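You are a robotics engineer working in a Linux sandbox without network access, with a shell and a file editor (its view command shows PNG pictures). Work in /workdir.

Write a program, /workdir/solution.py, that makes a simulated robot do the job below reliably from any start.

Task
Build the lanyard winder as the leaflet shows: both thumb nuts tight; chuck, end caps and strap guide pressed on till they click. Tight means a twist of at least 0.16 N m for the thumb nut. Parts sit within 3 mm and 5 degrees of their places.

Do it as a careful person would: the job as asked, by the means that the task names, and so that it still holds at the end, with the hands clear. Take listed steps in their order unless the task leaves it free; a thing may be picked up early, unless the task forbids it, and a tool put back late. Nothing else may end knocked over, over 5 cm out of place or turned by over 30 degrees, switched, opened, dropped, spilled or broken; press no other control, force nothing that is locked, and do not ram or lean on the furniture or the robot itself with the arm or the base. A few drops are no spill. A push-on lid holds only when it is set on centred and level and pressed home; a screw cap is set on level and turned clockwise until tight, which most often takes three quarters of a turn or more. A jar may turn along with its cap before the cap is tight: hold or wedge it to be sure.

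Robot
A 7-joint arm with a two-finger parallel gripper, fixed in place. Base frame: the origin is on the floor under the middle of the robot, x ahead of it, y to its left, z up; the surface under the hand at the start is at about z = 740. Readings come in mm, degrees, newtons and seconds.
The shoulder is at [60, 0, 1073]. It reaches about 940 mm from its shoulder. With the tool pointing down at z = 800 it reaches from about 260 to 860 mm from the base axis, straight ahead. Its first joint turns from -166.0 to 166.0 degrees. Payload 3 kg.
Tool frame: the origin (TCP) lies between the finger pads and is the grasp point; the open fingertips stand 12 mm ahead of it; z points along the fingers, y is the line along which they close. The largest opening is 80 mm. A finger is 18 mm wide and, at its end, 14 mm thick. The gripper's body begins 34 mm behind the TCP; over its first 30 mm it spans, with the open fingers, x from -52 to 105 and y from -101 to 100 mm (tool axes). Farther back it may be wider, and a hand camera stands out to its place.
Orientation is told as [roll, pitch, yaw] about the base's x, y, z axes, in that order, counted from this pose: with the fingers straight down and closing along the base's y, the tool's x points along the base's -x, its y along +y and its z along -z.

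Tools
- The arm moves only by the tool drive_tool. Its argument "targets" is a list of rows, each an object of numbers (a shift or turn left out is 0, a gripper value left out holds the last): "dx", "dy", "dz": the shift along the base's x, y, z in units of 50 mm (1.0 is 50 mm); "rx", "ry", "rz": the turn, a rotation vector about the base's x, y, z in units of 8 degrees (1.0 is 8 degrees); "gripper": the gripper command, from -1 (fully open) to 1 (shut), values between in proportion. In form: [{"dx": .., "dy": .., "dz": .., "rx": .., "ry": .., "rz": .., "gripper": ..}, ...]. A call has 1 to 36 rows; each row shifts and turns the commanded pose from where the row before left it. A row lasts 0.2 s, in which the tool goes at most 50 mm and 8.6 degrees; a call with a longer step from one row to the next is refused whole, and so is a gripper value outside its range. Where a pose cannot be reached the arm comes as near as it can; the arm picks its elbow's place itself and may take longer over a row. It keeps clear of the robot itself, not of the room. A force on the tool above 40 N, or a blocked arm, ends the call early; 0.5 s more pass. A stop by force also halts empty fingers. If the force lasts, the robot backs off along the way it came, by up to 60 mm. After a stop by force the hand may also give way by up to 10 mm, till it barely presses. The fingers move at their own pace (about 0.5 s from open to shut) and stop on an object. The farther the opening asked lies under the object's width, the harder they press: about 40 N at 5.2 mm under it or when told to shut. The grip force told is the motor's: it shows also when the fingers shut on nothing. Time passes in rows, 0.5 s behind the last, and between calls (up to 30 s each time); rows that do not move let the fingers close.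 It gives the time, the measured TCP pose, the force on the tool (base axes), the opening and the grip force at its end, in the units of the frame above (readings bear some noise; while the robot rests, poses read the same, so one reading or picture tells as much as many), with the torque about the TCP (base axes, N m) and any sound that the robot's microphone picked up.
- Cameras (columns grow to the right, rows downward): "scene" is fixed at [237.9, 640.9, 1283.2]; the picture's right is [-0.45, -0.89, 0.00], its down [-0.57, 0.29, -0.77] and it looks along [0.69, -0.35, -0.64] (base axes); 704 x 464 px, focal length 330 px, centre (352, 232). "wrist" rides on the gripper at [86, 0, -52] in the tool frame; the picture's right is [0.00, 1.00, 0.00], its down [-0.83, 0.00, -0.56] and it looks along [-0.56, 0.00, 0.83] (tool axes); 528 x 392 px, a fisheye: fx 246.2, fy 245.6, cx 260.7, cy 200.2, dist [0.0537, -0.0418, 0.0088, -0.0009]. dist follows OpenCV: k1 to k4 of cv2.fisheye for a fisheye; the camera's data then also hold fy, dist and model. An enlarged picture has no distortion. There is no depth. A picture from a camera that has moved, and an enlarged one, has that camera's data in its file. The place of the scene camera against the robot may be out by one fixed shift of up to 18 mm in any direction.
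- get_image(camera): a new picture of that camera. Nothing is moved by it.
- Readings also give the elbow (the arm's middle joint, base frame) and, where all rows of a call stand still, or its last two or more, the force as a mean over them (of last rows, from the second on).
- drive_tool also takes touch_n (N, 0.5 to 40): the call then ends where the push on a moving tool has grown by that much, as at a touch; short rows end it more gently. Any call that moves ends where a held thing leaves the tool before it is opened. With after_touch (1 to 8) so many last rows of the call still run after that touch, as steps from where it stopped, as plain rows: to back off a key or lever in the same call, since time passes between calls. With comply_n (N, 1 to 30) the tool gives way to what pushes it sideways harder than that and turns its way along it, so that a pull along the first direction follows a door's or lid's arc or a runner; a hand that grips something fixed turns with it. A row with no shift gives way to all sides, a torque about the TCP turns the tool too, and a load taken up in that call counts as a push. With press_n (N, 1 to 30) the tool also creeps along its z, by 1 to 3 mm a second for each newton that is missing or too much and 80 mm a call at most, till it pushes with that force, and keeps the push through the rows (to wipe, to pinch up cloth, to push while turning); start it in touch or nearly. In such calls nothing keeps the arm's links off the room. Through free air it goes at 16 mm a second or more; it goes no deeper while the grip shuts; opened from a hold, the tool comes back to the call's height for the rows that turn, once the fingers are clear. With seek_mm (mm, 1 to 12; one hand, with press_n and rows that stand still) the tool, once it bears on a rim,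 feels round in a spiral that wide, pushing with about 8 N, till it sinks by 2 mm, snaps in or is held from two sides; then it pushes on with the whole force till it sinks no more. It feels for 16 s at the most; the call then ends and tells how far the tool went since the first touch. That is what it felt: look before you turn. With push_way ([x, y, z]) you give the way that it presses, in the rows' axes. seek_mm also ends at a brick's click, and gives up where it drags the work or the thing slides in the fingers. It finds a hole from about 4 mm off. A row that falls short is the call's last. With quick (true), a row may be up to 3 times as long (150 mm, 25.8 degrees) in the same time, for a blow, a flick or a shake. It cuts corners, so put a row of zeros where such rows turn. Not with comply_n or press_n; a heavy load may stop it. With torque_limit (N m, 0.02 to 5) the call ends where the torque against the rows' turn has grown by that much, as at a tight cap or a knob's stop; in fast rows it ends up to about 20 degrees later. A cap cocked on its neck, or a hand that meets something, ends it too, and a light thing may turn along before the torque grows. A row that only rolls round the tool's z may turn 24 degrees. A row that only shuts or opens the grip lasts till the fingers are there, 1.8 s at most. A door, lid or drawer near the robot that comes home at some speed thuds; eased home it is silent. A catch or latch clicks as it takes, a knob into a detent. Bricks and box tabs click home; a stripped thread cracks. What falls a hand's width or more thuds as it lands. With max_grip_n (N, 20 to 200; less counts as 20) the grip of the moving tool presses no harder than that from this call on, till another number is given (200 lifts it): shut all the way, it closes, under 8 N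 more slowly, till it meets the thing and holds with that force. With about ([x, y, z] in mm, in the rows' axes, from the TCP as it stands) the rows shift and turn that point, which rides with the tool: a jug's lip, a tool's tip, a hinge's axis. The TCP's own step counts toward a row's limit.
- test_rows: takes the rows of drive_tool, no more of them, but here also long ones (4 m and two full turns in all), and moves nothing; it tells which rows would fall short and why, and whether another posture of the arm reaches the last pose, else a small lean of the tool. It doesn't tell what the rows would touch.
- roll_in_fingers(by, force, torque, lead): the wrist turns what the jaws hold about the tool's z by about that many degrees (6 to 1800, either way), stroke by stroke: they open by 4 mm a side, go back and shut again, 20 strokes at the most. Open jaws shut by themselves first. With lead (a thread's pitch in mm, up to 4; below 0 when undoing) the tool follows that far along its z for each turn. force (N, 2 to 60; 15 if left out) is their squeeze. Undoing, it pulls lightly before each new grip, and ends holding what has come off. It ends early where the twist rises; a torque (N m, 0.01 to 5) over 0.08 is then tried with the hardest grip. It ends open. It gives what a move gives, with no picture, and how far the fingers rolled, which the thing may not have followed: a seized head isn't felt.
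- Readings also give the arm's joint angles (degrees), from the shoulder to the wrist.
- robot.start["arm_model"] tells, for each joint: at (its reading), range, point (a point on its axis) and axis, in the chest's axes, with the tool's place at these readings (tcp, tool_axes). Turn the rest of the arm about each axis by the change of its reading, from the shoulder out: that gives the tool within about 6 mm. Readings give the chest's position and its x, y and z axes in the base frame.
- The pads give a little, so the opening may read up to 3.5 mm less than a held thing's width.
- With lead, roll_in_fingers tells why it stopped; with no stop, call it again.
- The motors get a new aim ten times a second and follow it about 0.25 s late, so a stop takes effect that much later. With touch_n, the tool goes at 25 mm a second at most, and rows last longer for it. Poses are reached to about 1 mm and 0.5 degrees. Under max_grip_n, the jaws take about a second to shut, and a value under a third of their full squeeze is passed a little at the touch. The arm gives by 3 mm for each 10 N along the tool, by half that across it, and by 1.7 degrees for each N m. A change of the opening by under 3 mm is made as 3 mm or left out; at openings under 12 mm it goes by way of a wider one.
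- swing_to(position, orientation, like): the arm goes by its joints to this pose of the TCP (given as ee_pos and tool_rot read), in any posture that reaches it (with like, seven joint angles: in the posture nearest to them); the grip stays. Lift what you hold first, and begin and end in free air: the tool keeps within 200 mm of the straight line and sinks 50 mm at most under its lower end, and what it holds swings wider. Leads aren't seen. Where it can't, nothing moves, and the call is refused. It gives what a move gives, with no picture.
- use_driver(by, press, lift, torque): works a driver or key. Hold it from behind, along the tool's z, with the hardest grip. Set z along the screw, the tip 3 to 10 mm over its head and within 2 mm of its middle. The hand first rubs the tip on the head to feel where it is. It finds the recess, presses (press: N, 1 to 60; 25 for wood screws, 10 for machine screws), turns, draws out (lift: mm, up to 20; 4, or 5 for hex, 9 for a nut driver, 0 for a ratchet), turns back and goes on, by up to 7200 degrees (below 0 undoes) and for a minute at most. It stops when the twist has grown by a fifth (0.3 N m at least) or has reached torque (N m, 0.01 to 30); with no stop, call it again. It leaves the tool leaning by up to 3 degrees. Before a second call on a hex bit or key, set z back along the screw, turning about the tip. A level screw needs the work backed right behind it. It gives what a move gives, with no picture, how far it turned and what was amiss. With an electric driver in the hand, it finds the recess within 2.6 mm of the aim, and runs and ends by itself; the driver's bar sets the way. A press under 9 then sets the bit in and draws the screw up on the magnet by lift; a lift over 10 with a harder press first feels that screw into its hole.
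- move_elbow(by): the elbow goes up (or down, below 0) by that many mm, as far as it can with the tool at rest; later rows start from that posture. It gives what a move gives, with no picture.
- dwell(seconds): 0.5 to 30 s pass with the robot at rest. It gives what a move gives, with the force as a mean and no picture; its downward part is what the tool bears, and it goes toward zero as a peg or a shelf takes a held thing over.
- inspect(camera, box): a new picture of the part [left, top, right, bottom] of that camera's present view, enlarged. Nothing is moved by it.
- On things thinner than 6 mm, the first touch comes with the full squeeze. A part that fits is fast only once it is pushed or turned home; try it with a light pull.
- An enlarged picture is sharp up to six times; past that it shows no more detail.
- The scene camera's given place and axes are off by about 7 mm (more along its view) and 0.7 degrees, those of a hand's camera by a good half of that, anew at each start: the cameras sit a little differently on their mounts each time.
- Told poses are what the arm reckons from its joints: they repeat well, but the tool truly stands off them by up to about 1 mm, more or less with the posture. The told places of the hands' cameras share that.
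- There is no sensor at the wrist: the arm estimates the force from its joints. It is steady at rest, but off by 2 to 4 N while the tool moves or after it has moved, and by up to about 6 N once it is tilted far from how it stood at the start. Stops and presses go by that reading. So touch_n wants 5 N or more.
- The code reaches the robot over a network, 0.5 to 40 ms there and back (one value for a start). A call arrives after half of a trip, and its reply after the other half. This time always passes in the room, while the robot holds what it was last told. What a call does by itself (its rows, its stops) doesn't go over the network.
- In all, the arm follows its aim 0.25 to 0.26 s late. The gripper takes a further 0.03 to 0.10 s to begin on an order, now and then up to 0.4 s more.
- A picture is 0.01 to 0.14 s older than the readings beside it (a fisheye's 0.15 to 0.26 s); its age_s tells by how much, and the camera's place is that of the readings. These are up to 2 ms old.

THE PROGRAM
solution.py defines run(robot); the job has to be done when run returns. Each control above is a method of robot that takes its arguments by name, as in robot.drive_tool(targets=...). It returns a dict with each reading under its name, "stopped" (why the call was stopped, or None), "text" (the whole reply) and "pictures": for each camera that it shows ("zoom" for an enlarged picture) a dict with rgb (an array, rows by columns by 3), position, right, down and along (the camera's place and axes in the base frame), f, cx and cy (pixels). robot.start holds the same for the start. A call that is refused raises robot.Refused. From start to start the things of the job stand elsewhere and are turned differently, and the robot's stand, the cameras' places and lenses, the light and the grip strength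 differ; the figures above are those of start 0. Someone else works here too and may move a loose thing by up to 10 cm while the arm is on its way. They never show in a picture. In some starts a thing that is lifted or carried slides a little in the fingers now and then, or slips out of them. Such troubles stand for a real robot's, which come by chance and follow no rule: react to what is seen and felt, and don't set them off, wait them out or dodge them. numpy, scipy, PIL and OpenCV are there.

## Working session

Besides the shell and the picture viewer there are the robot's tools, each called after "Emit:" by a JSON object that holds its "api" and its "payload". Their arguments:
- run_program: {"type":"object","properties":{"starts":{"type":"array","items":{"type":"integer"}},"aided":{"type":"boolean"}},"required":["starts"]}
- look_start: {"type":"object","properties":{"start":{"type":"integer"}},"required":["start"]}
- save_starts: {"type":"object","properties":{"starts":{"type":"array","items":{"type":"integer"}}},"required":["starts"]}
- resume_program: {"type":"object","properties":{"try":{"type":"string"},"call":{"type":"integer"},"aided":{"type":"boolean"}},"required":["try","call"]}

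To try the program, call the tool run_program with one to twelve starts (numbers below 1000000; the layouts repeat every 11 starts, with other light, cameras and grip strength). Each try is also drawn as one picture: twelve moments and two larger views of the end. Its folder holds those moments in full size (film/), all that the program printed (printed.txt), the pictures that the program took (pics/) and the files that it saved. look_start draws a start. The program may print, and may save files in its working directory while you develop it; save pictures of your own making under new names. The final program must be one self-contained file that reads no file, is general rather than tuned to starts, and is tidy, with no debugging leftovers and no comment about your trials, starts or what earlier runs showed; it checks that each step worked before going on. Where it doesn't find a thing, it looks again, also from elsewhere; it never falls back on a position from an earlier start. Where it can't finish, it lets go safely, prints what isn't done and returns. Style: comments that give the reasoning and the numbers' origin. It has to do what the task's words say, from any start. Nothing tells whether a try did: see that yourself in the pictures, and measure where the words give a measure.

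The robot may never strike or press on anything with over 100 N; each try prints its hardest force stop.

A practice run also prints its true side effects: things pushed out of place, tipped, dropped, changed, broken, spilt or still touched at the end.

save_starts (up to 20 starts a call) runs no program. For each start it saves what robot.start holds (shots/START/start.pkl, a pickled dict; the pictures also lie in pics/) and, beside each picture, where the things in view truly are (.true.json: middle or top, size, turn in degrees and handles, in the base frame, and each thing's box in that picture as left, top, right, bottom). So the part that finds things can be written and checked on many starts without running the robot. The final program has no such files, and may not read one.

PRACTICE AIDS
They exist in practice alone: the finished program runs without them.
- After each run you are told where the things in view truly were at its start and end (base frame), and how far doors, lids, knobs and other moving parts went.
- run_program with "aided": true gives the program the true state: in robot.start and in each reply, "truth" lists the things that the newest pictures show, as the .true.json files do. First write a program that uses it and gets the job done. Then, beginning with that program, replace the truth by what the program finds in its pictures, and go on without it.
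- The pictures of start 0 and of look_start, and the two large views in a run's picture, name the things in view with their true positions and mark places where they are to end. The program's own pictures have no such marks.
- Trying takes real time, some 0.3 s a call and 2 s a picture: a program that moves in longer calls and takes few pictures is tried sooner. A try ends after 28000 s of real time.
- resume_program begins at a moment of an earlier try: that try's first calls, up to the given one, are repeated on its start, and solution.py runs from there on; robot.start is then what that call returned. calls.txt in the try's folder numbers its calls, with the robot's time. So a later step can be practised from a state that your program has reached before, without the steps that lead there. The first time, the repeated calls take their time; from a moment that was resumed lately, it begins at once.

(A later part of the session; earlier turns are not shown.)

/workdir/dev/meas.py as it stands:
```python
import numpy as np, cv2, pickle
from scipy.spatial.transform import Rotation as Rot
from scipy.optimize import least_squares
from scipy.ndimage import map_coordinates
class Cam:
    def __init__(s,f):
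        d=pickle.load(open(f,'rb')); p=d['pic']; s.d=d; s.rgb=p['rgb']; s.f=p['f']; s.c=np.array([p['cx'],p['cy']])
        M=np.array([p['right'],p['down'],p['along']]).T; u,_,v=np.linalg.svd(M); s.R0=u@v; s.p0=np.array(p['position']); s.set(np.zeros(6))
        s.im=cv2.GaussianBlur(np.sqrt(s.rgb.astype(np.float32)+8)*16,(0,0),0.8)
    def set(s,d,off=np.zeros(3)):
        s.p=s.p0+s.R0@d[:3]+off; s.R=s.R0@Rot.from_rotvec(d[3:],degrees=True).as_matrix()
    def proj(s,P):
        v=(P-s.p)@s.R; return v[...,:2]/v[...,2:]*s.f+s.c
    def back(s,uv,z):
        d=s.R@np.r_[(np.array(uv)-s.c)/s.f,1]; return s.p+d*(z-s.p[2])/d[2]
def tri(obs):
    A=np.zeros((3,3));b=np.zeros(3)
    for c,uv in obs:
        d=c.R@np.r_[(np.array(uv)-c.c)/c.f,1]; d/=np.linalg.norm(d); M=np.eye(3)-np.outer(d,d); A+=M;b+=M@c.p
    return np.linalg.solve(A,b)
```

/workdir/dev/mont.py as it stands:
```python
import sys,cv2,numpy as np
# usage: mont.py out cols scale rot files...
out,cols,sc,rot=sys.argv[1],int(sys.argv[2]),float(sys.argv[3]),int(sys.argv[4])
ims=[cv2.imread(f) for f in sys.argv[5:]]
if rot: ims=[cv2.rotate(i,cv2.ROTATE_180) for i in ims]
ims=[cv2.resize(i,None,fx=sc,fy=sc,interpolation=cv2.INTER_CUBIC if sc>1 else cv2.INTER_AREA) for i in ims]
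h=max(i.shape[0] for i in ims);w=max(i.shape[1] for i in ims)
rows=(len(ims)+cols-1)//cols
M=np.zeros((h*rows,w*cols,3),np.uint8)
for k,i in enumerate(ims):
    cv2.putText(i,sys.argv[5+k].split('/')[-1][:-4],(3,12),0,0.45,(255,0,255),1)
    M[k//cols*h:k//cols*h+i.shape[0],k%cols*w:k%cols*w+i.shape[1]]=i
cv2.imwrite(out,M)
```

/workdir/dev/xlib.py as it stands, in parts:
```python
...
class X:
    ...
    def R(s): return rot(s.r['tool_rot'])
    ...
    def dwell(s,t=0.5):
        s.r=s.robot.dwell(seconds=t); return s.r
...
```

```bash
cd /workdir/runs/005_start6; cut -c1-110 printed.txt; python3 ../../dev/mont.py ../../v/a.png 3 0.9 0 hand*.png leafA.png; python3 ../../dev/mont.py ../../v/b.png 3 1 1 fing*.png leafB.png leafC.png
```

```text
target [560.4  60.  943.4]
v0 2.1 [560.4, 61.1, 944.1] [0.0, 0.0, 0.0] F [0.6, -0.9, -0.1] T [0.13, -0.21, 0.04] w 80.0 0.1 stop None
   d 3.1 [560.4, 61.1, 944.0] [0.0, 0.0, 0.0] F [0.6, -0.9, -0.1] T [0.13, -0.21, 0.04] w 80.0 0.1 stop None
     | mean force: [0.56, -0.91, -0.08]
   d 4.2 [560.4, 61.1, 944.0] [0.0, 0.0, 0.0] F [0.6, -1.0, -0.1] T [0.13, -0.22, 0.04] w 80.0 0.1 stop None
     | mean force: [0.58, -0.9, -0.07]
   d 5.2 [560.4, 61.1, 944.0] [0.0, 0.0, 0.0] F [0.6, -0.9, -0.1] T [0.13, -0.21, 0.04] w 80.0 0.1 stop None
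     | mean force: [0.59, -0.91, -0.08]
target [ 560.4 -105.   973.4]
v1 6.6 [560.2, -106.1, 973.4] [0.2, 0.0, 0.0] F [1.5, 0.7, -0.4] T [-0.11, -0.03, -0.11] w 80.0 0.0 stop None
   d 7.6 [560.4, -105.1, 973.3] [0.0, 0.0, 0.0] F [0.3, 0.3, -1.0] T [-0.02, -0.18, -0.08] w 80.0 0.1 stop Non
     | mean force: [0.35, 0.32, -1.14]
   d 8.6 [560.4, -105.1, 973.3] [0.0, 0.0, 0.0] F [0.3, 0.3, -1.1] T [-0.02, -0.19, -0.08] w 80.0 0.1 stop Non
     | mean force: [0.22, 0.33, -1.12]
   d 9.6 [560.4, -105.1, 973.3] [0.0, 0.0, 0.0] F [0.3, 0.4, -1.1] T [-0.02, -0.18, -0.07] w 80.0 0.1 stop Non
     | mean force: [0.22, 0.33, -1.13]
target [581.7  14.3 943.4]
v2 12.4 [581.1, 13.2, 942.3] [-0.1, 0.0, 49.8] F [1.1, -1.6, -0.4] T [0.18, -0.18, 0.13] w 80.0 0.1 stop None
   d 13.4 [581.3, 13.5, 942.9] [-0.1, 0.0, 49.8] F [0.2, -1.6, -0.9] T [0.16, -0.29, 0.13] w 80.0 0.0 stop Non
     | mean force: [0.3, -1.58, -0.85]
   d 14.4 [581.3, 13.5, 942.9] [-0.1, 0.0, 49.8] F [0.1, -1.6, -1.0] T [0.17, -0.29, 0.13] w 80.0 0.0 stop Non
     | mean force: [0.16, -1.64, -0.96]
   d 15.4 [581.3, 13.5, 942.9] [-0.1, 0.0, 49.8] F [0.2, -1.6, -0.9] T [0.17, -0.28, 0.13] w 80.0 0.0 stop Non
     | mean force: [0.17, -1.65, -0.97]
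target [ 581.7 -150.7  973.4]
v3 17.6 [582.7, -149.1, 972.9] [0.0, 0.0, 50.4] F [-0.2, -1.2, -0.9] T [0.15, -0.09, -0.01] w 80.0 0.0 stop No
   d 18.6 [582.7, -149.2, 972.9] [0.0, 0.0, 50.4] F [-0.1, -1.2, -0.9] T [0.15, -0.08, 0.0] w 80.0 0.1 stop No
     | mean force: [-0.13, -1.21, -0.95]
target [581.7 105.7 943.4]
v4 22.7 [580.6, 103.9, 943.3] [0.0, -0.2, -50.2] F [1.7, 0.2, -1.2] T [0.02, -0.06, -0.06] w 80.0 0.1 stop Non
   d 23.8 [580.6, 104.0, 943.3] [0.0, -0.2, -50.2] F [1.8, 0.3, -1.2] T [0.01, -0.05, -0.05] w 80.0 0.0 stop N
     | mean force: [1.69, 0.27, -1.2]
target [581.7 -59.3 973.4]
v5 25.9 [582.4, -57.7, 972.6] [0.2, 0.3, -50.0] F [1.5, -1.2, -1.4] T [0.17, 0.1, -0.03] w 80.0 0.0 stop None
   d 26.9 [582.3, -57.7, 972.7] [0.2, 0.3, -50.0] F [1.4, -1.3, -1.4] T [0.17, 0.1, -0.03] w 80.0 0.2 stop Non
     | mean force: [1.38, -1.21, -1.45]
target [620.  119.6 943.4]
v6 29.4 [619.8, 118.0, 944.1] [-0.1, -0.3, -90.1] F [0.9, 1.3, -1.0] T [-0.02, -0.2, 0.01] w 80.0 0.1 stop Non
   d 30.4 [619.9, 118.0, 943.8] [-0.1, -0.3, -90.1] F [1.0, 1.3, -0.9] T [-0.08, -0.18, 0.06] w 80.0 0.0 stop 
     | mean force: [0.99, 1.27, -0.96]
target [620.  -45.4 973.4]
v7 32.6 [620.0, -43.5, 973.3] [0.1, 0.1, -89.9] F [0.3, 0.2, -0.1] T [0.06, -0.21, -0.02] w 80.0 0.0 stop None
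   d 33.6 [620.0, -43.3, 973.3] [0.1, 0.1, -89.9] F [0.3, 0.1, -0.1] T [0.06, -0.2, -0.02] w 80.0 0.1 stop Non
     | mean force: [0.32, 0.17, -0.08]
target [650.1  60.  951.3]
v8 37.3 [649.5, 59.1, 951.4] [0.1, 29.8, 0.0] F [-0.6, 0.0, 0.5] T [0.2, -0.37, 0.02] w 80.0 0.2 stop None
   d 38.4 [649.5, 59.2, 951.4] [0.1, 29.8, 0.0] F [-0.4, -0.1, 0.6] T [0.21, -0.36, 0.02] w 80.0 0.2 stop None
     | mean force: [-0.48, 0.0, 0.53]
target [ 650.1 -105.   981.3]
v9 39.7 [649.9, -105.4, 982.3] [0.0, 30.1, 0.0] F [1.2, 1.3, -1.2] T [0.03, 0.12, 0.02] w 80.0 0.1 stop None
   d 40.8 [649.8, -105.0, 982.3] [-0.3, 30.2, -0.1] F [-0.6, 0.9, -1.3] T [0.15, -0.13, -0.09] w 80.0 0.0 stop
     | mean force: [-0.28, 0.92, -1.25]
target [520.1  60.  922.4]
v10 42.7 [520.5, 60.0, 921.6] [0.0, -15.1, 0.1] F [0.5, 0.3, -2.6] T [-0.03, -0.28, 0.05] w 80.0 0.1 stop None
   d 43.8 [520.8, 59.6, 921.5] [0.0, -15.0, 0.1] F [-0.1, -0.2, -2.4] T [0.03, -0.31, 0.05] w 80.0 0.2 stop No
     | mean force: [-0.11, -0.16, -2.31]
target [ 520.1 -105.   952.4]
v11 45.3 [519.2, -104.9, 952.7] [0.0, -15.0, 0.2] F [2.4, 0.3, -0.8] T [-0.01, 0.19, 0.1] w 80.0 0.1 stop None
   d 46.3 [519.2, -104.4, 952.5] [0.0, -15.0, 0.1] F [2.1, 0.0, -0.7] T [0.02, 0.15, 0.11] w 80.0 0.0 stop Non
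     | mean force: [2.11, -0.02, -0.75]
small steps 58.7 [399.6, 250.5, 949.8] [0.1, 0.2, -0.1] F [0.0, -1.5, 0.6] T [0.26, -0.37, 0.02] w 80.0 0.0 st
     | mean force: [-0.03, -1.48, 0.59]
0.2 59.4 [399.6, 250.5, 949.8] [0.1, 0.2, -0.1] F [0.0, -1.6, 0.6] T [0.26, -0.36, 0.01] w 80.0 0.0 stop None
0.2 60.1 [399.6, 250.5, 949.8] [0.1, 0.2, -0.1] F [0.1, -1.6, 0.6] T [0.26, -0.36, 0.02] w 80.0 0.1 stop None
0.2 60.9 [400.7, 250.0, 949.8] [0.1, 0.3, -0.1] F [0.3, 0.5, -0.6] T [0.02, -0.26, 0.04] w 80.0 0.1 stop None
0.5 61.6 [400.6, 250.0, 949.9] [0.1, 0.2, -0.1] F [0.4, 0.6, -0.5] T [0.02, -0.25, 0.04] w 80.0 0.1 stop None
0.5 62.3 [400.6, 250.0, 949.9] [0.1, 0.2, -0.1] F [0.4, 0.5, -0.6] T [0.02, -0.25, 0.04] w 80.0 0.1 stop None
-0.5 63.0 [400.6, 250.0, 949.8] [0.1, 0.3, -0.1] F [0.4, 0.5, -0.5] T [0.02, -0.25, 0.04] w 80.0 0.1 stop None
-0.5 63.8 [400.6, 250.0, 949.9] [0.1, 0.2, -0.1] F [0.3, 0.6, -0.5] T [0.02, -0.26, 0.04] w 80.0 0.0 stop None
-0.2 64.5 [400.6, 250.0, 949.9] [0.1, 0.2, -0.1] F [0.4, 0.5, -0.6] T [0.03, -0.25, 0.04] w 80.0 0.1 stop None
1 65.2 [400.6, 250.0, 949.9] [0.1, 0.2, -0.1] F [0.3, 0.5, -0.6] T [0.02, -0.25, 0.04] w 80.0 0.1 stop None
-1 65.9 [400.6, 250.0, 949.9] [0.1, 0.2, -0.1] F [0.3, 0.6, -0.6] T [0.02, -0.25, 0.04] w 80.0 0.2 stop None
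0 66.7 [400.6, 250.0, 949.9] [0.1, 0.2, -0.1] F [0.3, 0.6, -0.6] T [0.02, -0.25, 0.04] w 80.0 0.2 stop None
     | mean force: [0.35, 0.54, -0.59]
0 67.4 [400.6, 250.0, 949.9] [0.1, 0.2, -0.1] F [0.3, 0.6, -0.6] T [0.02, -0.25, 0.04] w 80.0 0.1 stop None
     | mean force: [0.36, 0.53, -0.57]
[15.2, -11.2, 21.9, 150.6, 6.0, 39.7, 32.2]
[11.5, -11.4, 25.4, 150.4, 7.6, 40.3, 64.4]
[21.2, -10.7, 15.7, 150.2, 4.4, 40.4, -22.6]
[6.5, -12.1, 30.7, 150.4, 9.2, 40.4, 108.5]
w 85.2 [449.5, 300.6, 850.4] [0.0, 0.1, -0.2] F [1.5, 0.9, -0.4] T [-0.07, -0.08, 0.08] w 80.0 0.1 stop None
     | mean force: [1.46, 0.8, -0.37]
w 87.2 [449.4, 300.6, 850.4] [0.0, 0.1, -0.2] F [1.5, 0.8, -0.4] T [-0.07, -0.08, 0.08] w 40.0 0.0 stop None
     | mean force: [1.48, 0.79, -0.38]
w 89.2 [449.4, 300.6, 850.4] [0.0, 0.1, -0.2] F [1.5, 0.8, -0.4] T [-0.07, -0.08, 0.08] w 22.0 0.0 stop None
     | mean force: [1.49, 0.8, -0.39]
w 91.2 [449.4, 300.6, 850.4] [0.0, 0.1, -0.2] F [1.5, 0.8, -0.4] T [-0.06, -0.07, 0.08] w 0.0 26.1 stop None
     | mean force: [1.49, 0.79, -0.41]
```

View /workdir/v/a.png

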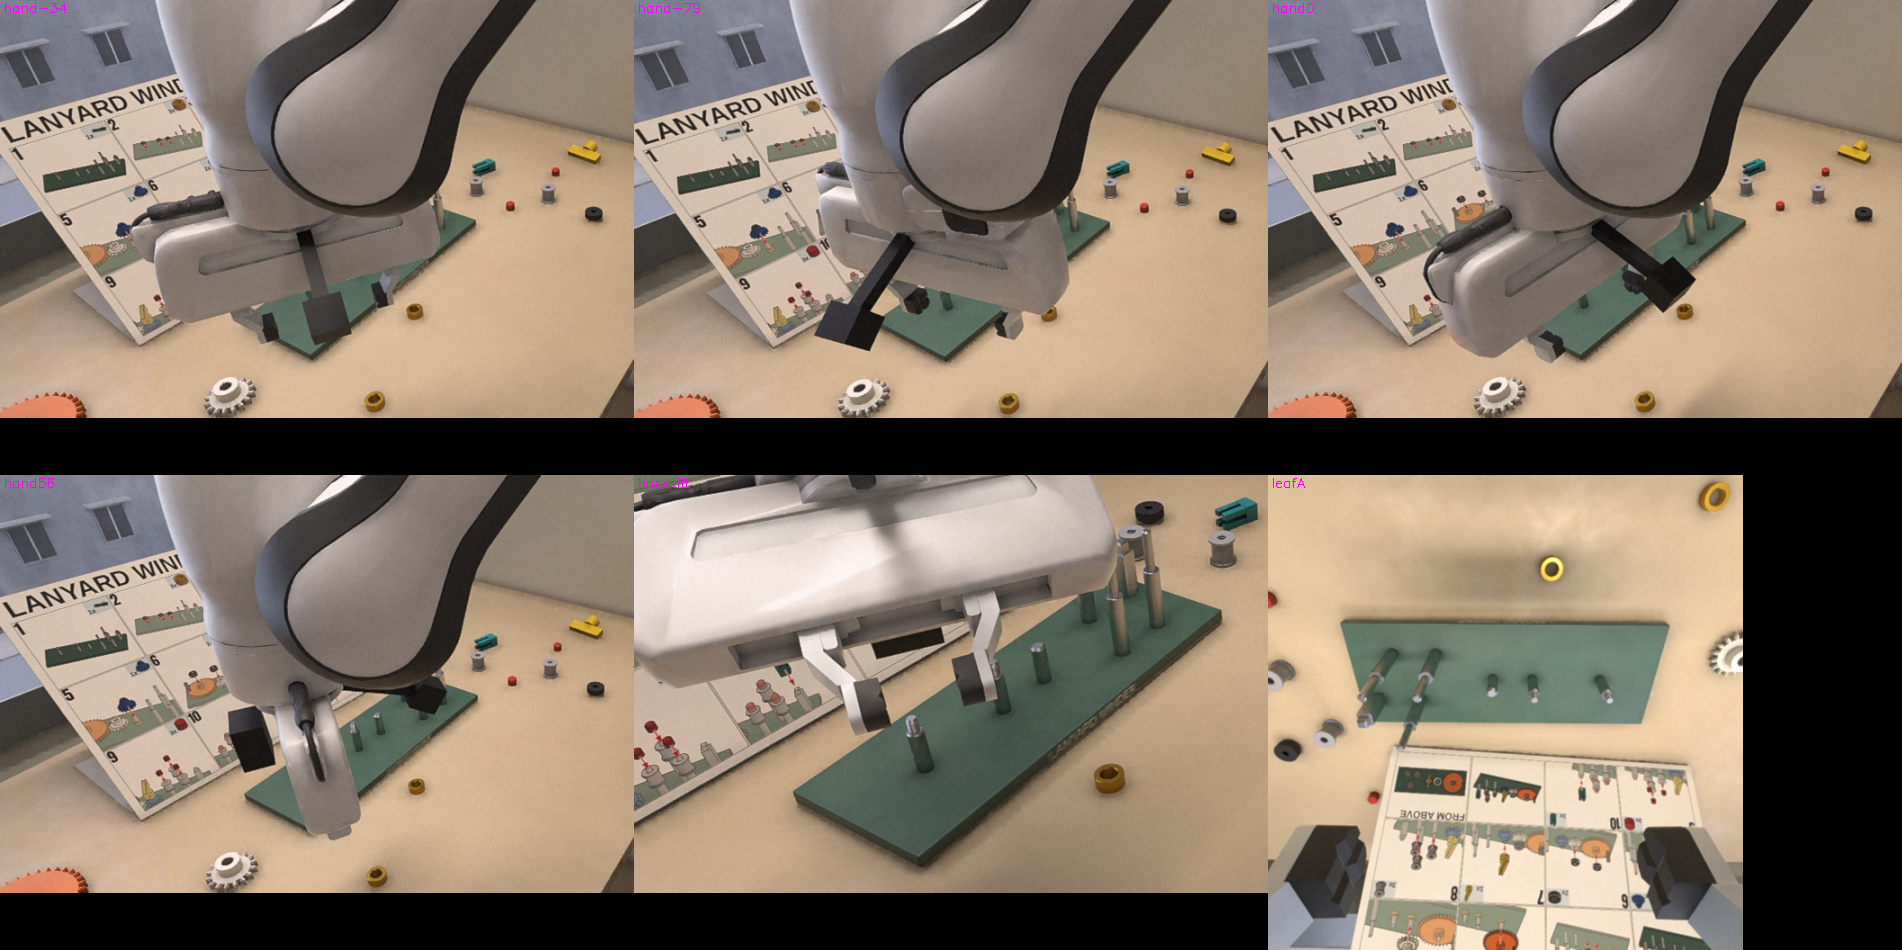

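View /workdir/v/b.png

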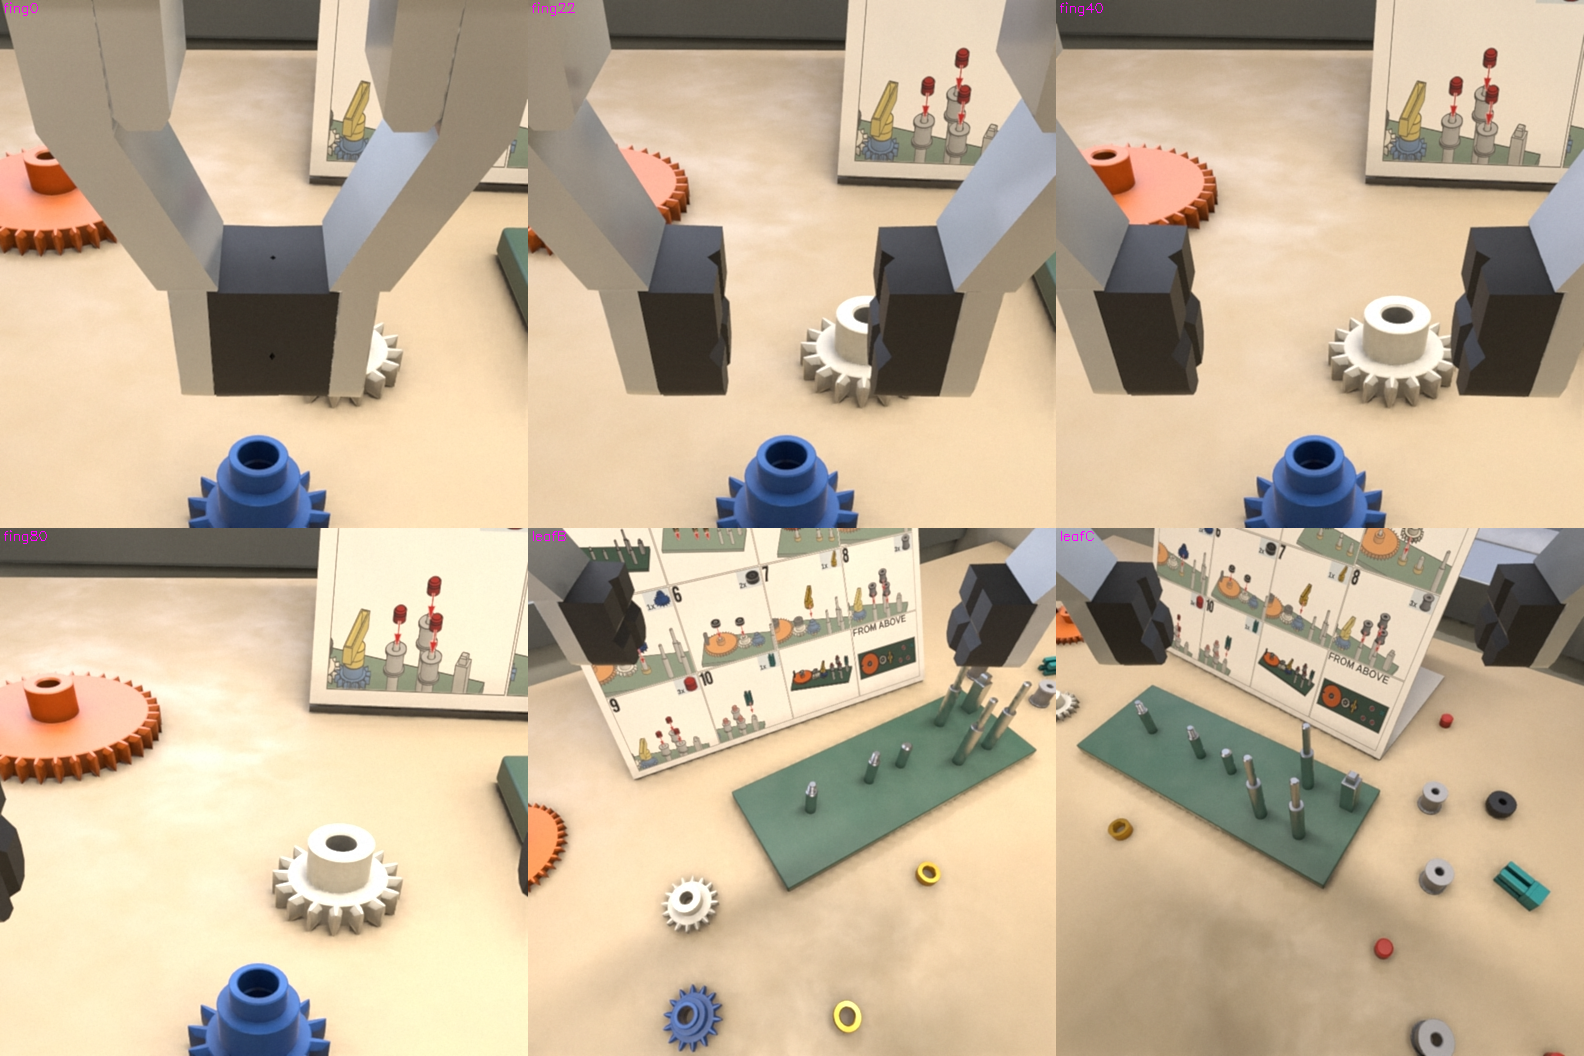

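```bash
cd /workdir/dev; cat >> meas.py <<'EOF'
class Solid:
    def __init__(s,prof,x=0,y=0,bore=0,aspect=None,skip=()):
        s.z,s.r=np.array(prof,float).T; s.o=np.array([x,y,0.]); s.bore=bore; s.aspect=aspect; s.skip=skip
    def inside(s,P,m=0.15):
        q=P-s.o
        d=np.hypot(q[...,0],q[...,1]) if s.aspect is None else np.maximum(abs(q[...,0]),abs(q[...,1])-s.aspect)
        zz=s.z+np.arange(len(s.z))*1e-6
        return (q[...,2]>s.z[0]+m)&(q[...,2]<s.z[-1]-m)&(d<np.interp(q[...,2],zz,s.r)-m)&((d>s.bore+m)|(s.bore==0))
    def edges(s,eye,n=48):
        P=[];T=[]
        def line(a,b,k):
            t=(np.arange(k)+.5)/k*0.9+0.05; P.append(a+np.outer(t,b-a)); T.append(np.tile((b-a)/(np.linalg.norm(b-a)+1e-9),(k,1)))
        def circ(z,r):
            a=np.arange(n)*2*np.pi/n; P.append(np.c_[r*np.cos(a),r*np.sin(a),0*a+z]); T.append(np.c_[-np.sin(a),np.cos(a),0*a])
        e=eye-s.o
        for i,(z,r) in enumerate(zip(s.z,s.r)):
            if s.aspect is None:
                if i not in s.skip: circ(z,r)
                if i and s.long[i-1]:
                    for sg in (-1,1):
                        a=np.arctan2(e[1],e[0])+sg*np.arccos(min(1,r/np.hypot(e[0],e[1])))
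                        line(np.array([r*np.cos(a),r*np.sin(a),s.z[i-1]]),np.array([r*np.cos(a),r*np.sin(a),z]),12)
            else:
                def cs(z,r): return [np.array([a*r,b*(r+s.aspect),z]) for a,b in ((1,1),(-1,1),(-1,-1),(1,-1))]
                c=cs(z,r)
                for j in range(4):
                    if i not in s.skip: line(c[j],c[j-1],40 if r+s.aspect>30 else 12)
                    if i and s.long[i-1]: line(c[j],cs(s.z[i-1],s.r[i-1])[j],10)
        if s.bore: circ(s.z[-1],s.bore)
        return np.vstack(P)+s.o,np.vstack(T)
def fitshape(cams,build,p0,sig,pose,free_cam=True,d0=np.zeros(6),Ls=(14,10,7,5,4,3,3,2.5),out=None,offs=0.3,draw=None):
    names=list(p0); x=np.r_[[p0[n] for n in names],d0,np.zeros(3*len(cams))]; x0=x.copy(); N=len(names)
    sg=np.r_[[sig.get(n,1.5) for n in names],[4,4,4,.5,.5,.5] if free_cam else [1e-4]*6,[offs]*3*len(cams)]
    longs=[(np.diff(s.z)>2.5)&(abs(np.diff(s.r))<0.01) for s in build(p0)]
    def pts(x,vis=False):
        p=dict(zip(names,x)); S=build(p); R,t=pose(p); o=[]
        for s,l in zip(S,longs): s.long=l
        for k,c in enumerate(cams):
            c.set(x[N:N+6],x[N+6+3*k:N+9+3*k]); eye=R.T@(c.p-t)
            E=[s.edges(eye) for s in S]; P=np.vstack([e[0] for e in E]); T=np.vstack([e[1] for e in E])
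            uv=c.proj(P@R.T+t)
            if vis:
                d=eye-P; d/=np.linalg.norm(d,axis=1)[:,None]; Q=P[:,None]+d[:,None]*np.geomspace(.3,130,70)[None,:,None]
                v=~np.any([s.inside(Q).any(1) for s in S],0)&(uv>8).all(1)&(uv<np.array(c.rgb.shape[1::-1])-8).all(1)
                tt=c.proj((P+T*.1)@R.T+t)-uv; tt/=np.linalg.norm(tt,axis=1)[:,None]+1e-12
                o.append((uv,np.c_[-tt[:,1],tt[:,0]],v))
            else: o.append(uv)
        return o
    for L in Ls:
        M=[]
        for c,(uv,n,v) in zip(cams,pts(x,True)):
            s=np.arange(-L-1,L+1.01,.5); G=uv[:,None]+n[:,None]*s[None,:,None]-0.5
            I=np.stack([map_coordinates(c.im[...,j],[G[...,1],G[...,0]],order=1,mode='nearest') for j in range(3)],-1)
            g=np.linalg.norm(I[:,2:]-I[:,:-2],axis=2); s=s[1:-1]
            pk=(g[:,1:-1]>=g[:,2:])&(g[:,1:-1]>=g[:,:-2]); w=np.minimum(g[:,1:-1],12)*pk*np.exp(-(s[1:-1]/L)**2); j=w.argmax(1)+1; i=np.arange(len(j))
            a,b,cc=g[i,j-1],g[i,j],g[i,j+1]; off=s[j]+.25*(a-cc)/np.minimum(a-2*b+cc,-1e-6)
            ok=v&(b>2.5)&(w.max(1)>0); M.append((ok,uv+n*off[:,None],n,np.minimum(b/8,1)))
        def res(x): return np.concatenate([(((uv-q)*n).sum(1)*w)[ok] for uv,(ok,q,n,w) in zip(pts(x),M)])
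        r0=res(x); J=np.array([(res(x+np.eye(len(x))[i]*1e-3)-r0)/1e-3 for i in range(len(x))]).T
        dx=np.zeros(len(x))
        for _ in range(6):
            r=r0+J@dx; w=1/(1+(r/(L/4))**2)/4
            H=J.T@(J*w[:,None])+np.diag(1/sg**2); dx=-np.linalg.solve(H,J.T@(w*r0)+(x-x0)/sg**2)
        x=x+dx
    sd=np.sqrt(np.diag(np.linalg.inv(H)))
    print('med res',np.median(abs(r)).round(2),len(r),'cam',x[N:N+6].round(2)); print(' '.join(f'{n}={x[i]:.2f}({sd[i]:.2f})' for i,n in enumerate(names)))
    if offs>1e-3: print('offs',x[N+6:].reshape(-1,3).round(1).tolist())
    if out:
        ims=[]
        for c,(uv,n,v) in zip(cams,pts(x,True)):
            im=cv2.resize(c.rgb[...,::-1],None,fx=1.5,fy=1.5)
            for u in uv[v]: cv2.circle(im,tuple((u*1.5-.5).round().astype(int)),1,(255,0,255),-1)
            ims.append(cv2.rotate(im,cv2.ROTATE_180))
        if draw: ims=[ims[i] for i in draw]
        cv2.imwrite(out,np.hstack(ims))
    return dict(zip(names,x)),x[N:N+6]
EOF
cat > m2.py <<'EOF'
from meas import *
C=[Cam(f'../runs/005_start6/plate{k}.pkl') for k in range(12)]
p0=dict(X=620,Y=10,Z=740,yaw=-90,L=175,W=65,t=10,Ax=-110,Ay=0,Bx=-29,By=0,Cx=18,Cy=0,D1x=76,D1y=-31,D2x=101,D2y=29,D3x=126,D3y=-31,Sx=156,Sy=29,
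 rA=6,zA=45,cA=1.5,rT=4,zT=60,cT=1.2,zC=45,cC=2,rD=7,zD=72,cD=0.8,rP=4.5,zP=110,cP=1.5,hS=8,zS=60,hQ=5,zQ=70,cQ=1.5,dQ=3)
def build(p):
    g=type('P',(),p); S=[Solid([(0,g.W),(g.t,g.W)],aspect=g.L-g.W)]
    def xy(n): return dict(x=-p[n+'y'],y=p[n+'x'])
    for n in 'AB': S.append(Solid([(g.t,g.rA),(g.zA-g.cA,g.rA),(g.zA,g.rA-g.cA),(g.zA,g.rT),(g.zT-g.cT,g.rT),(g.zT,g.rT-g.cT)],skip=(2,3),**xy(n)))
    S.append(Solid([(g.t,g.rA),(g.zC-g.cC,g.rA),(g.zC,g.rA-g.cC)],**xy('C')))
    for n in ('D1','D2','D3'): S.append(Solid([(g.t,g.rD),(g.zD-g.cD,g.rD),(g.zD,g.rD-g.cD),(g.zD,g.rP),(g.zP-g.cP,g.rP),(g.zP,g.rP-g.cP)],skip=(2,),**xy(n)))
    S.append(Solid([(g.t,g.hS),(g.zS,g.hS),(g.zS,g.hQ),(g.zQ-g.dQ,g.hQ),(g.zQ,g.hQ-g.cQ)],aspect=0,**xy('S')))
    return S
def pose(p): return Rot.from_euler('z',p['yaw']-90,degrees=True).as_matrix(),np.array([p['X'],p['Y'],p['Z']])
if __name__=='__main__':
    import m1b
    p,d=fitshape(C,build,p0,dict(Z=0.01),pose,d0=m1b.d,out='../v/a.png',draw=[10,11])
EOF
cd ../runs/005_start6; python3 ../../dev/mont.py ../../v/b.png 4 0.8 0 plate{0,1,2,3,6,7,8,9}.png
```

```text
(no output)
```

View /workdir/v/b.png

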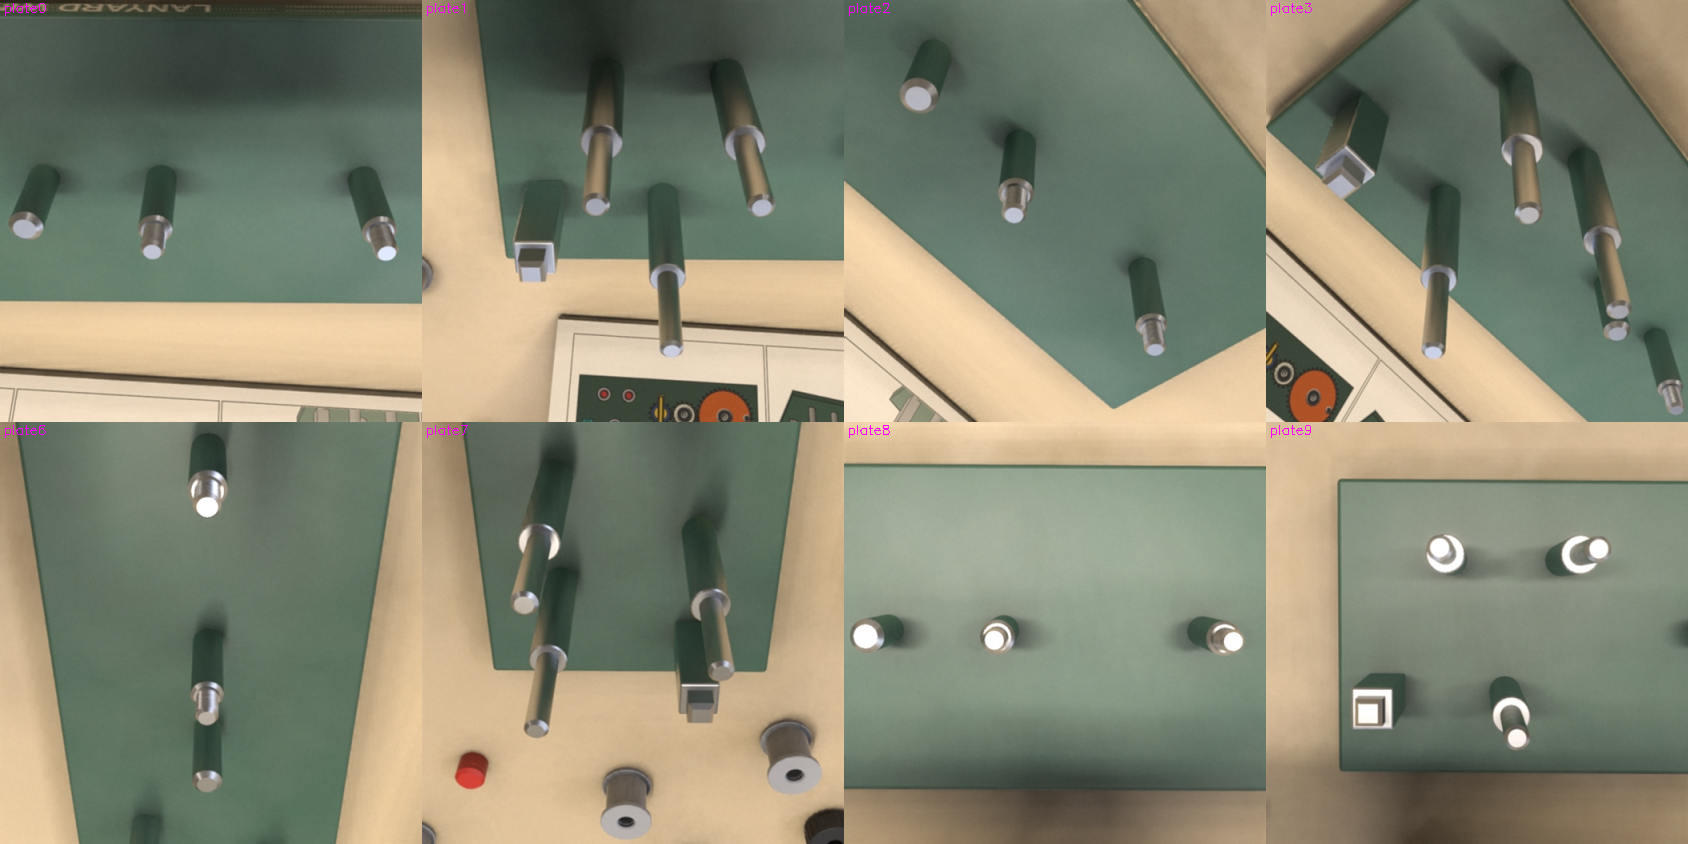

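```bash
cd /workdir/dev; cat > m1b.py <<'EOF'
from meas import *
C=[Cam(f'../runs/005_start6/plate{k}.pkl') for k in range(10)]
pos={0:(0,0),1:(1,0),2:(2,0),3:(3,0),6:(0,1),7:(1,1),8:(2,1),9:(3,1)}
def o(k,x,y): return (k,((x+.5-422*pos[k][0])/.8,(y+.5-422*pos[k][1])/.8))
O=dict(A=[o(0,386,253),o(2,1154,349),o(6,207,507),o(8,1233,641)],
B=[o(0,152,251),o(2,1013,215),o(6,207,717),o(8,993,639),o(3,1675,409)],
C=[o(0,25,229),o(2,917,98),o(6,207,782),o(8,864,636),o(3,1615,332)],
D1=[o(1,761,207),o(3,1618,311),o(7,524,604),o(9,1599,548)],
D2=[o(1,671,351),o(3,1433,352),o(7,722,671),o(9,1517,738)],
D3=[o(1,595,207),o(3,1528,215),o(7,536,730),o(9,1438,548)],
S=[o(1,530,274),o(3,1338,184),o(7,700,715),o(9,1367,713)],
cor=[o(1,506,258),o(3,1266,127),o(7,766,671),o(9,1340,771)])
def res(d):
    for c in C: c.set(d)
    r=[]
    for n,ob in O.items():
        P=tri([(C[k],uv) for k,uv in ob]); r+=[C[k].proj(P)-uv for k,uv in ob]
    return np.r_[np.ravel(r),d[:3]/3,d[3:]/0.3]
s=least_squares(res,np.zeros(6)); print(s.x, np.sqrt(np.mean(s.fun**2))); res(s.x); d=s.x
for n,ob in O.items(): 
    P=tri([(C[k],uv) for k,uv in ob]); print(n,P.round(2),[(k,(C[k].proj(P)-uv).round(1).tolist()) for k,uv in ob])
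EOF
python3 m1b.py
```

```text
[ 1.28764975 -0.62105838  5.81318509  0.14457769  0.12565323 -0.44070919] 0.7450284668203202
A [620.13 120.27 802.19] [(0, [0.7, 0.1]), (2, [0.6, 0.5]), (6, [0.5, -0.4]), (8, [-1.7, -0.2])]
B [620.14  41.42 801.98] [(0, [0.2, 0.2]), (2, [0.5, -0.1]), (6, [-0.1, 0.4]), (8, [0.1, 0.6]), (3, [0.0, -0.3])]
C [620.4   -4.43 788.64] [(0, [-0.1, -1.1]), (2, [0.5, 0.3]), (6, [0.9, 1.4]), (8, [1.0, 0.4]), (3, [0.1, -0.4])]
D1 [590.09 -66.85 850.43] [(1, [0.7, 0.1]), (3, [0.3, 0.5]), (7, [-0.3, -0.6]), (9, [-1.7, 0.3])]
D2 [648.44 -90.74 850.33] [(1, [1.2, -0.6]), (3, [-1.0, 0.3]), (7, [-0.3, 0.4]), (9, [-0.4, -0.2])]
D3 [ 590.23 -115.11  850.53] [(1, [0.4, -0.6]), (3, [-1.2, 0.2]), (7, [0.0, 0.4]), (9, [0.4, -0.6])]
S [ 648.42 -143.59  809.84] [(1, [0.1, -0.8]), (3, [1.3, 0.7]), (7, [1.2, 0.2]), (9, [-1.3, -0.1])]
cor [ 684.92 -164.58  753.28] [(1, [1.1, -0.4]), (3, [-1.7, 1.0]), (7, [-0.5, -0.5]), (9, [-1.0, -0.8])]
```

```bash
cd /workdir/dev; python3 - <<'EOF'
import re
s=open('m2.py').read()
s=s.replace("t=10,Ax=-110,Ay=0,Bx=-29,By=0,Cx=18,Cy=0,D1x=76,D1y=-31,D2x=101,D2y=29,D3x=126,D3y=-31,Sx=156,Sy=29","t=12,Ax=-110,Ay=0,Bx=-31.3,By=0,Cx=14.5,Cy=0,D1x=77,D1y=-30,D2x=101,D2y=28,D3x=125,D3y=-30,Sx=153.6,Sy=28").replace("zT=60","zT=62").replace("zC=45","zC=48.5").replace("zA=45","zA=49")
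s=s.replace("def pose(p): return Rot.from_euler('z',p['yaw']-90","def pose(p): return Rot.from_euler('z',p['yaw']-90")
s=s.replace("dict(x=-p[n+'y'],y=p[n+'x'])","dict(x=-p[n+'y'],y=p[n+'x'])")
open('m2.py','w').write(s)
EOF
python3 m2.py | tail -3
```

```text
med res 0.24 9850 cam [ 1.11 -0.97  7.33  0.14  0.15 -0.41]
X=619.81(0.14) Y=9.73(0.18) Z=740.00(0.01) yaw=-90.01(0.06) L=174.28(0.23) W=64.39(0.10) t=13.74(0.31) Ax=-110.37(0.17) Ay=0.22(0.09) Bx=-31.72(0.13) By=0.20(0.07) Cx=13.91(0.15) Cy=0.20(0.07) D1x=76.88(0.15) D1y=-29.83(0.08) D2x=100.87(0.16) D2y=28.15(0.09) D3x=124.87(0.18) D3y=-29.84(0.09) Sx=152.79(0.21) Sy=28.10(0.11) rA=5.97(0.02) zA=49.42(1.07) cA=1.08(1.07) rT=3.06(0.02) zT=61.69(0.31) cT=0.00(0.03) zC=48.82(0.31) cC=1.94(0.04) rD=6.90(0.02) zD=72.02(0.32) cD=0.64(0.11) rP=3.99(0.02) zP=109.93(0.32) cP=1.15(0.02) hS=7.76(0.04) zS=59.89(0.32) hQ=4.96(0.03) zQ=70.02(0.32) cQ=1.39(0.05) dQ=2.20(0.14)
offs [[-0.1, 0.2, 0.2], [-0.1, 0.1, -0.1], [0.1, 0.2, -0.0], [-0.0, -0.1, -0.0], [-0.0, -0.0, 0.1], [0.1, 0.2, 0.0], [0.2, 0.0, 0.1], [-0.1, -0.1, -0.1], [0.1, -0.2, -0.1], [-0.0, -0.2, -0.1], [-0.0, 0.1, 0.0], [-0.0, 0.0, -0.1]]
```

View /workdir/v/a.png

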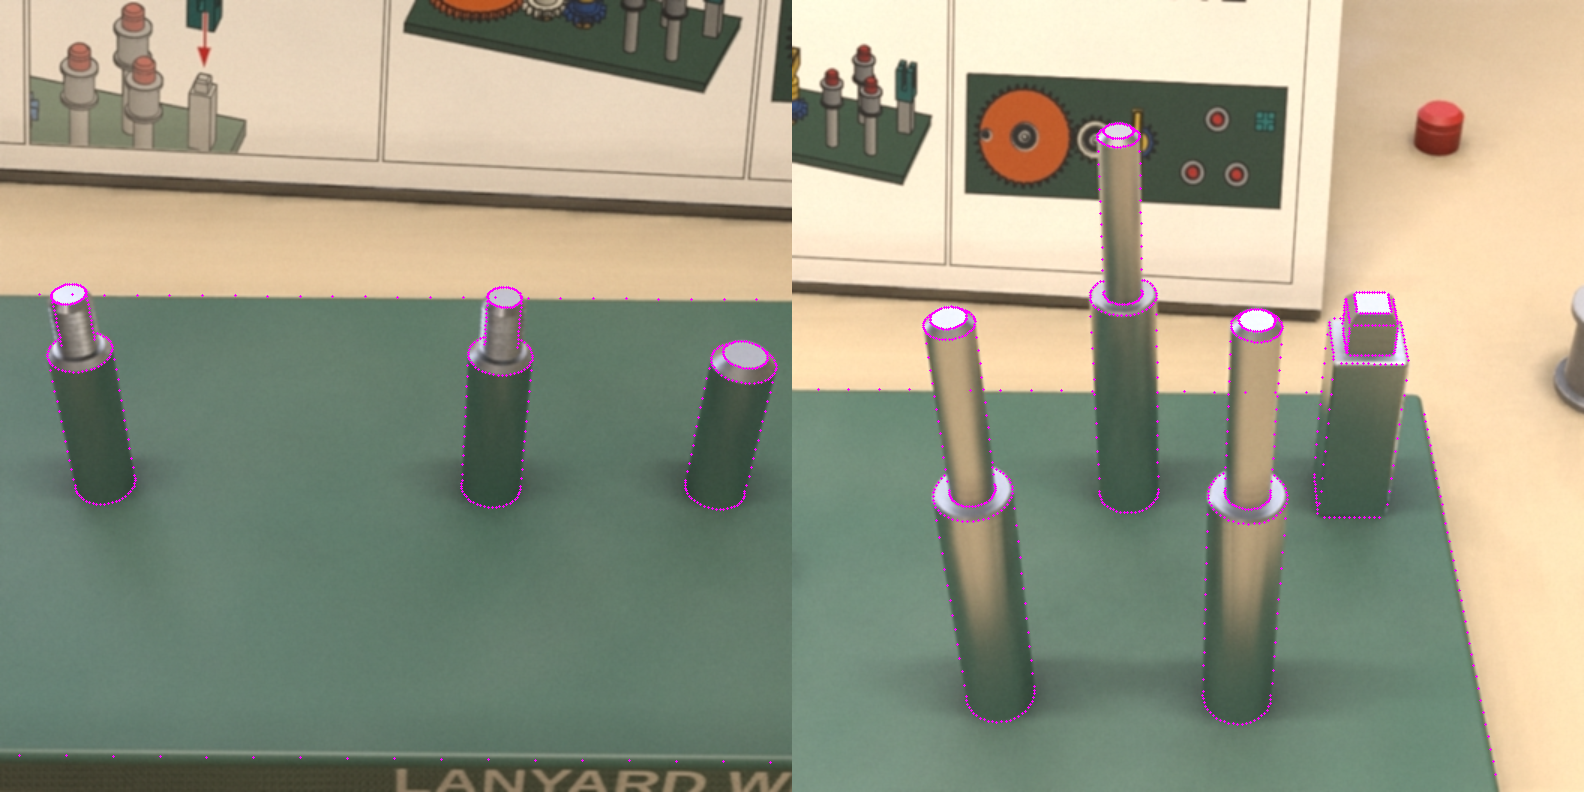

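```bash
cd /workdir/dev
cat > m3.py <<'EOF'
from meas import *
d0=np.array([1.11,-0.97,7.33,0.14,0.15,-0.41])
def L(*n): return [Cam(f'../runs/004_start6/{k}.pkl') for k in n]
def up(p): return np.eye(3),np.array([p['X'],p['Y'],740])
def G(p): return type('P',(),p)
def go(name,cams,build,p0,pose=up,sig={}):
    print(name); fitshape(cams,build,p0,sig,pose,free_cam=False,d0=d0,offs=0.8,out=f'../v/m_{name}.png',draw=[len(cams)-1],Ls=(16,12,10,7,5,4,3,3,2.5))
def f(p):
    g=G(p); return [Solid([(0,g.r),(g.h,g.r)],bore=g.b)]
go('bush',L('bush0','bush1','bush2'),f,dict(X=442,Y=195,r=11,h=11,b=7.3))
def f(p):
    g=G(p); return [Solid([(0,g.R),(g.t,g.R),(g.t,g.r),(g.h,g.r)],bore=g.b,skip=(0,))]
go('white',L('white0','white2'),f,dict(X=591,Y=271,R=20,t=10,r=13,h=24,b=6.5))
def f(p):
    g=G(p); return [Solid([(0,g.R),(g.t,g.R),(g.t,g.r),(g.h,g.r),(g.h,g.r2),(g.h2,g.r2)],bore=g.b,skip=(0,))]
go('blue',L('blue0','blue2'),f,dict(X=503,Y=303,R=17,t=10,r=13,h=24,r2=9,h2=32,b=6.5))
def f(p):
    g=G(p); return [Solid([(0,g.R),(g.t,g.R),(g.t,g.r),(g.h,g.r)],bore=g.b,skip=(0,)),Solid([(g.t,g.n),(g.z1,g.n),(g.z1+3,g.k),(g.H-2,g.k),(g.H,g.k-2)],x=g.hx,y=g.hy,skip=(1,2,3))]
go('crank',L('crank0','crank2'),f,dict(X=738,Y=415,R=50,t=10,r=13,h=24,b=6.5,n=4.5,z1=17,k=6,H=50,hx=-1,hy=43))
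def f(p):
    g=G(p); return [Solid([(0,g.r0),(g.t,g.r0),(g.t,g.r),(g.h,g.r)],bore=g.b)]
go('nut',L('nut0','nut1','nut2'),f,dict(X=395,Y=-285,r0=11,t=3,r=15,h=15,b=5))
def f(p):
    g=G(p); return [Solid([(0,g.r),(g.t,g.r),(g.h,g.r2)])]
go('cap',L('cap0','cap2'),f,dict(X=535,Y=-238,r=8,t=12,h=14,r2=6))
def f(p):
    g=G(p); return [Solid([(0,g.R),(g.t,g.R),(g.t,g.r),(g.h-g.t,g.r),(g.h-g.t,g.R),(g.h,g.R)],bore=g.b)]
go('roller',L('roller2'),f,dict(X=492,Y=-298,R=13.5,t=2.5,r=11,h=28,b=5.2),sig=dict(h=.05))
def lie(p):
    R=Rot.from_euler('yz',[p['tilt'],p['yaw']],degrees=True).as_matrix(); return R,np.array([p['X'],p['Y'],p['Z']])-R@[0,0,21]
def f(p):
    g=G(p); return [Solid([(0,g.a),(g.t,g.a)],aspect=0)]+[Solid([(g.t,g.b),(g.h,g.b)],x=i*g.o,y=j*g.o,aspect=0) for i in (-1,1) for j in (-1,1)]
go('strap',L('strap0','strap2','strap3'),f,dict(X=653,Y=-328,Z=750,yaw=72,tilt=90,a=10,t=15,b=3.5,o=6.5,h=42),lie,sig=dict(Z=.05))
def f(p):
    g=G(p); return [Solid([(0,g.r),(g.t,g.r)]),Solid([(g.t,g.b),(g.h,g.b)],aspect=g.l-g.b)]
go('chuck',L('chuck2','chuck3'),f,dict(X=508,Y=-488,Z=752,yaw=81,tilt=108,r=13,t=20,b=6,l=35,h=42),lie,sig=dict(l=.05))
EOF
python3 m3.py | grep -v offs; cd ../v; python3 ../dev/mont.py a.png 3 0.62 0 m_*.png
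```

```text
bush
med res 0.26 418 cam [ 1.11 -0.97  7.33  0.14  0.15 -0.41]
X=440.40(0.52) Y=195.05(0.44) r=10.63(0.04) h=10.84(0.10) b=6.99(0.03)
white
med res 0.54 246 cam [ 1.11 -0.97  7.33  0.14  0.15 -0.41]
X=590.77(1.11) Y=271.37(0.54) R=20.30(0.13) t=10.95(0.78) r=12.83(0.09) h=24.68(0.73) b=6.10(0.09)
blue
med res 0.46 544 cam [ 1.11 -0.97  7.33  0.14  0.15 -0.41]
X=502.57(0.87) Y=303.31(0.53) R=17.48(0.10) t=9.09(0.73) r=12.97(0.07) h=22.83(0.68) r2=8.69(0.06) h2=31.41(0.65) b=6.44(0.06)
crank
med res 0.27 638 cam [ 1.11 -0.97  7.33  0.14  0.15 -0.41]
X=738.42(1.10) Y=414.27(0.65) R=50.11(0.22) t=10.53(0.68) r=12.66(0.10) h=23.95(0.64) b=5.87(0.12) n=4.77(0.10) z1=17.00(1.50) k=6.23(0.09) H=50.29(0.59) hx=-0.49(0.30) hy=43.02(0.25)
nut
med res 0.42 433 cam [ 1.11 -0.97  7.33  0.14  0.15 -0.41]
X=395.71(0.66) Y=-285.72(0.44) r0=10.48(0.99) t=2.60(0.59) r=14.75(0.07) h=13.84(0.56) b=5.14(0.04)
cap
med res 0.17 267 cam [ 1.11 -0.97  7.33  0.14  0.15 -0.41]
X=534.55(0.80) Y=-238.19(0.53) r=7.89(0.04) t=11.96(0.11) h=14.02(0.11) r2=5.96(0.05)
roller
med res 0.92 160 cam [ 1.11 -0.97  7.33  0.14  0.15 -0.41]
X=491.38(0.96) Y=-299.39(0.71) R=12.40(0.11) t=2.59(0.12) r=11.94(0.11) h=28.00(0.05) b=4.11(0.12)
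strap
med res 0.36 1186 cam [ 1.11 -0.97  7.33  0.14  0.15 -0.41]
X=653.43(0.62) Y=-328.30(0.52) Z=750.00(0.05) yaw=71.72(0.12) tilt=90.01(0.10) a=9.88(0.04) t=15.01(0.06) b=3.38(0.03) o=6.17(0.03) h=41.58(0.12)
chuck
med res 0.42 571 cam [ 1.11 -0.97  7.33  0.14  0.15 -0.41]
X=507.91(0.58) Y=-489.12(0.59) Z=750.48(0.57) yaw=81.86(0.07) tilt=107.88(0.23) r=13.15(0.06) t=21.15(0.11) b=6.81(0.08) l=34.97(0.05) h=42.23(0.17)
```

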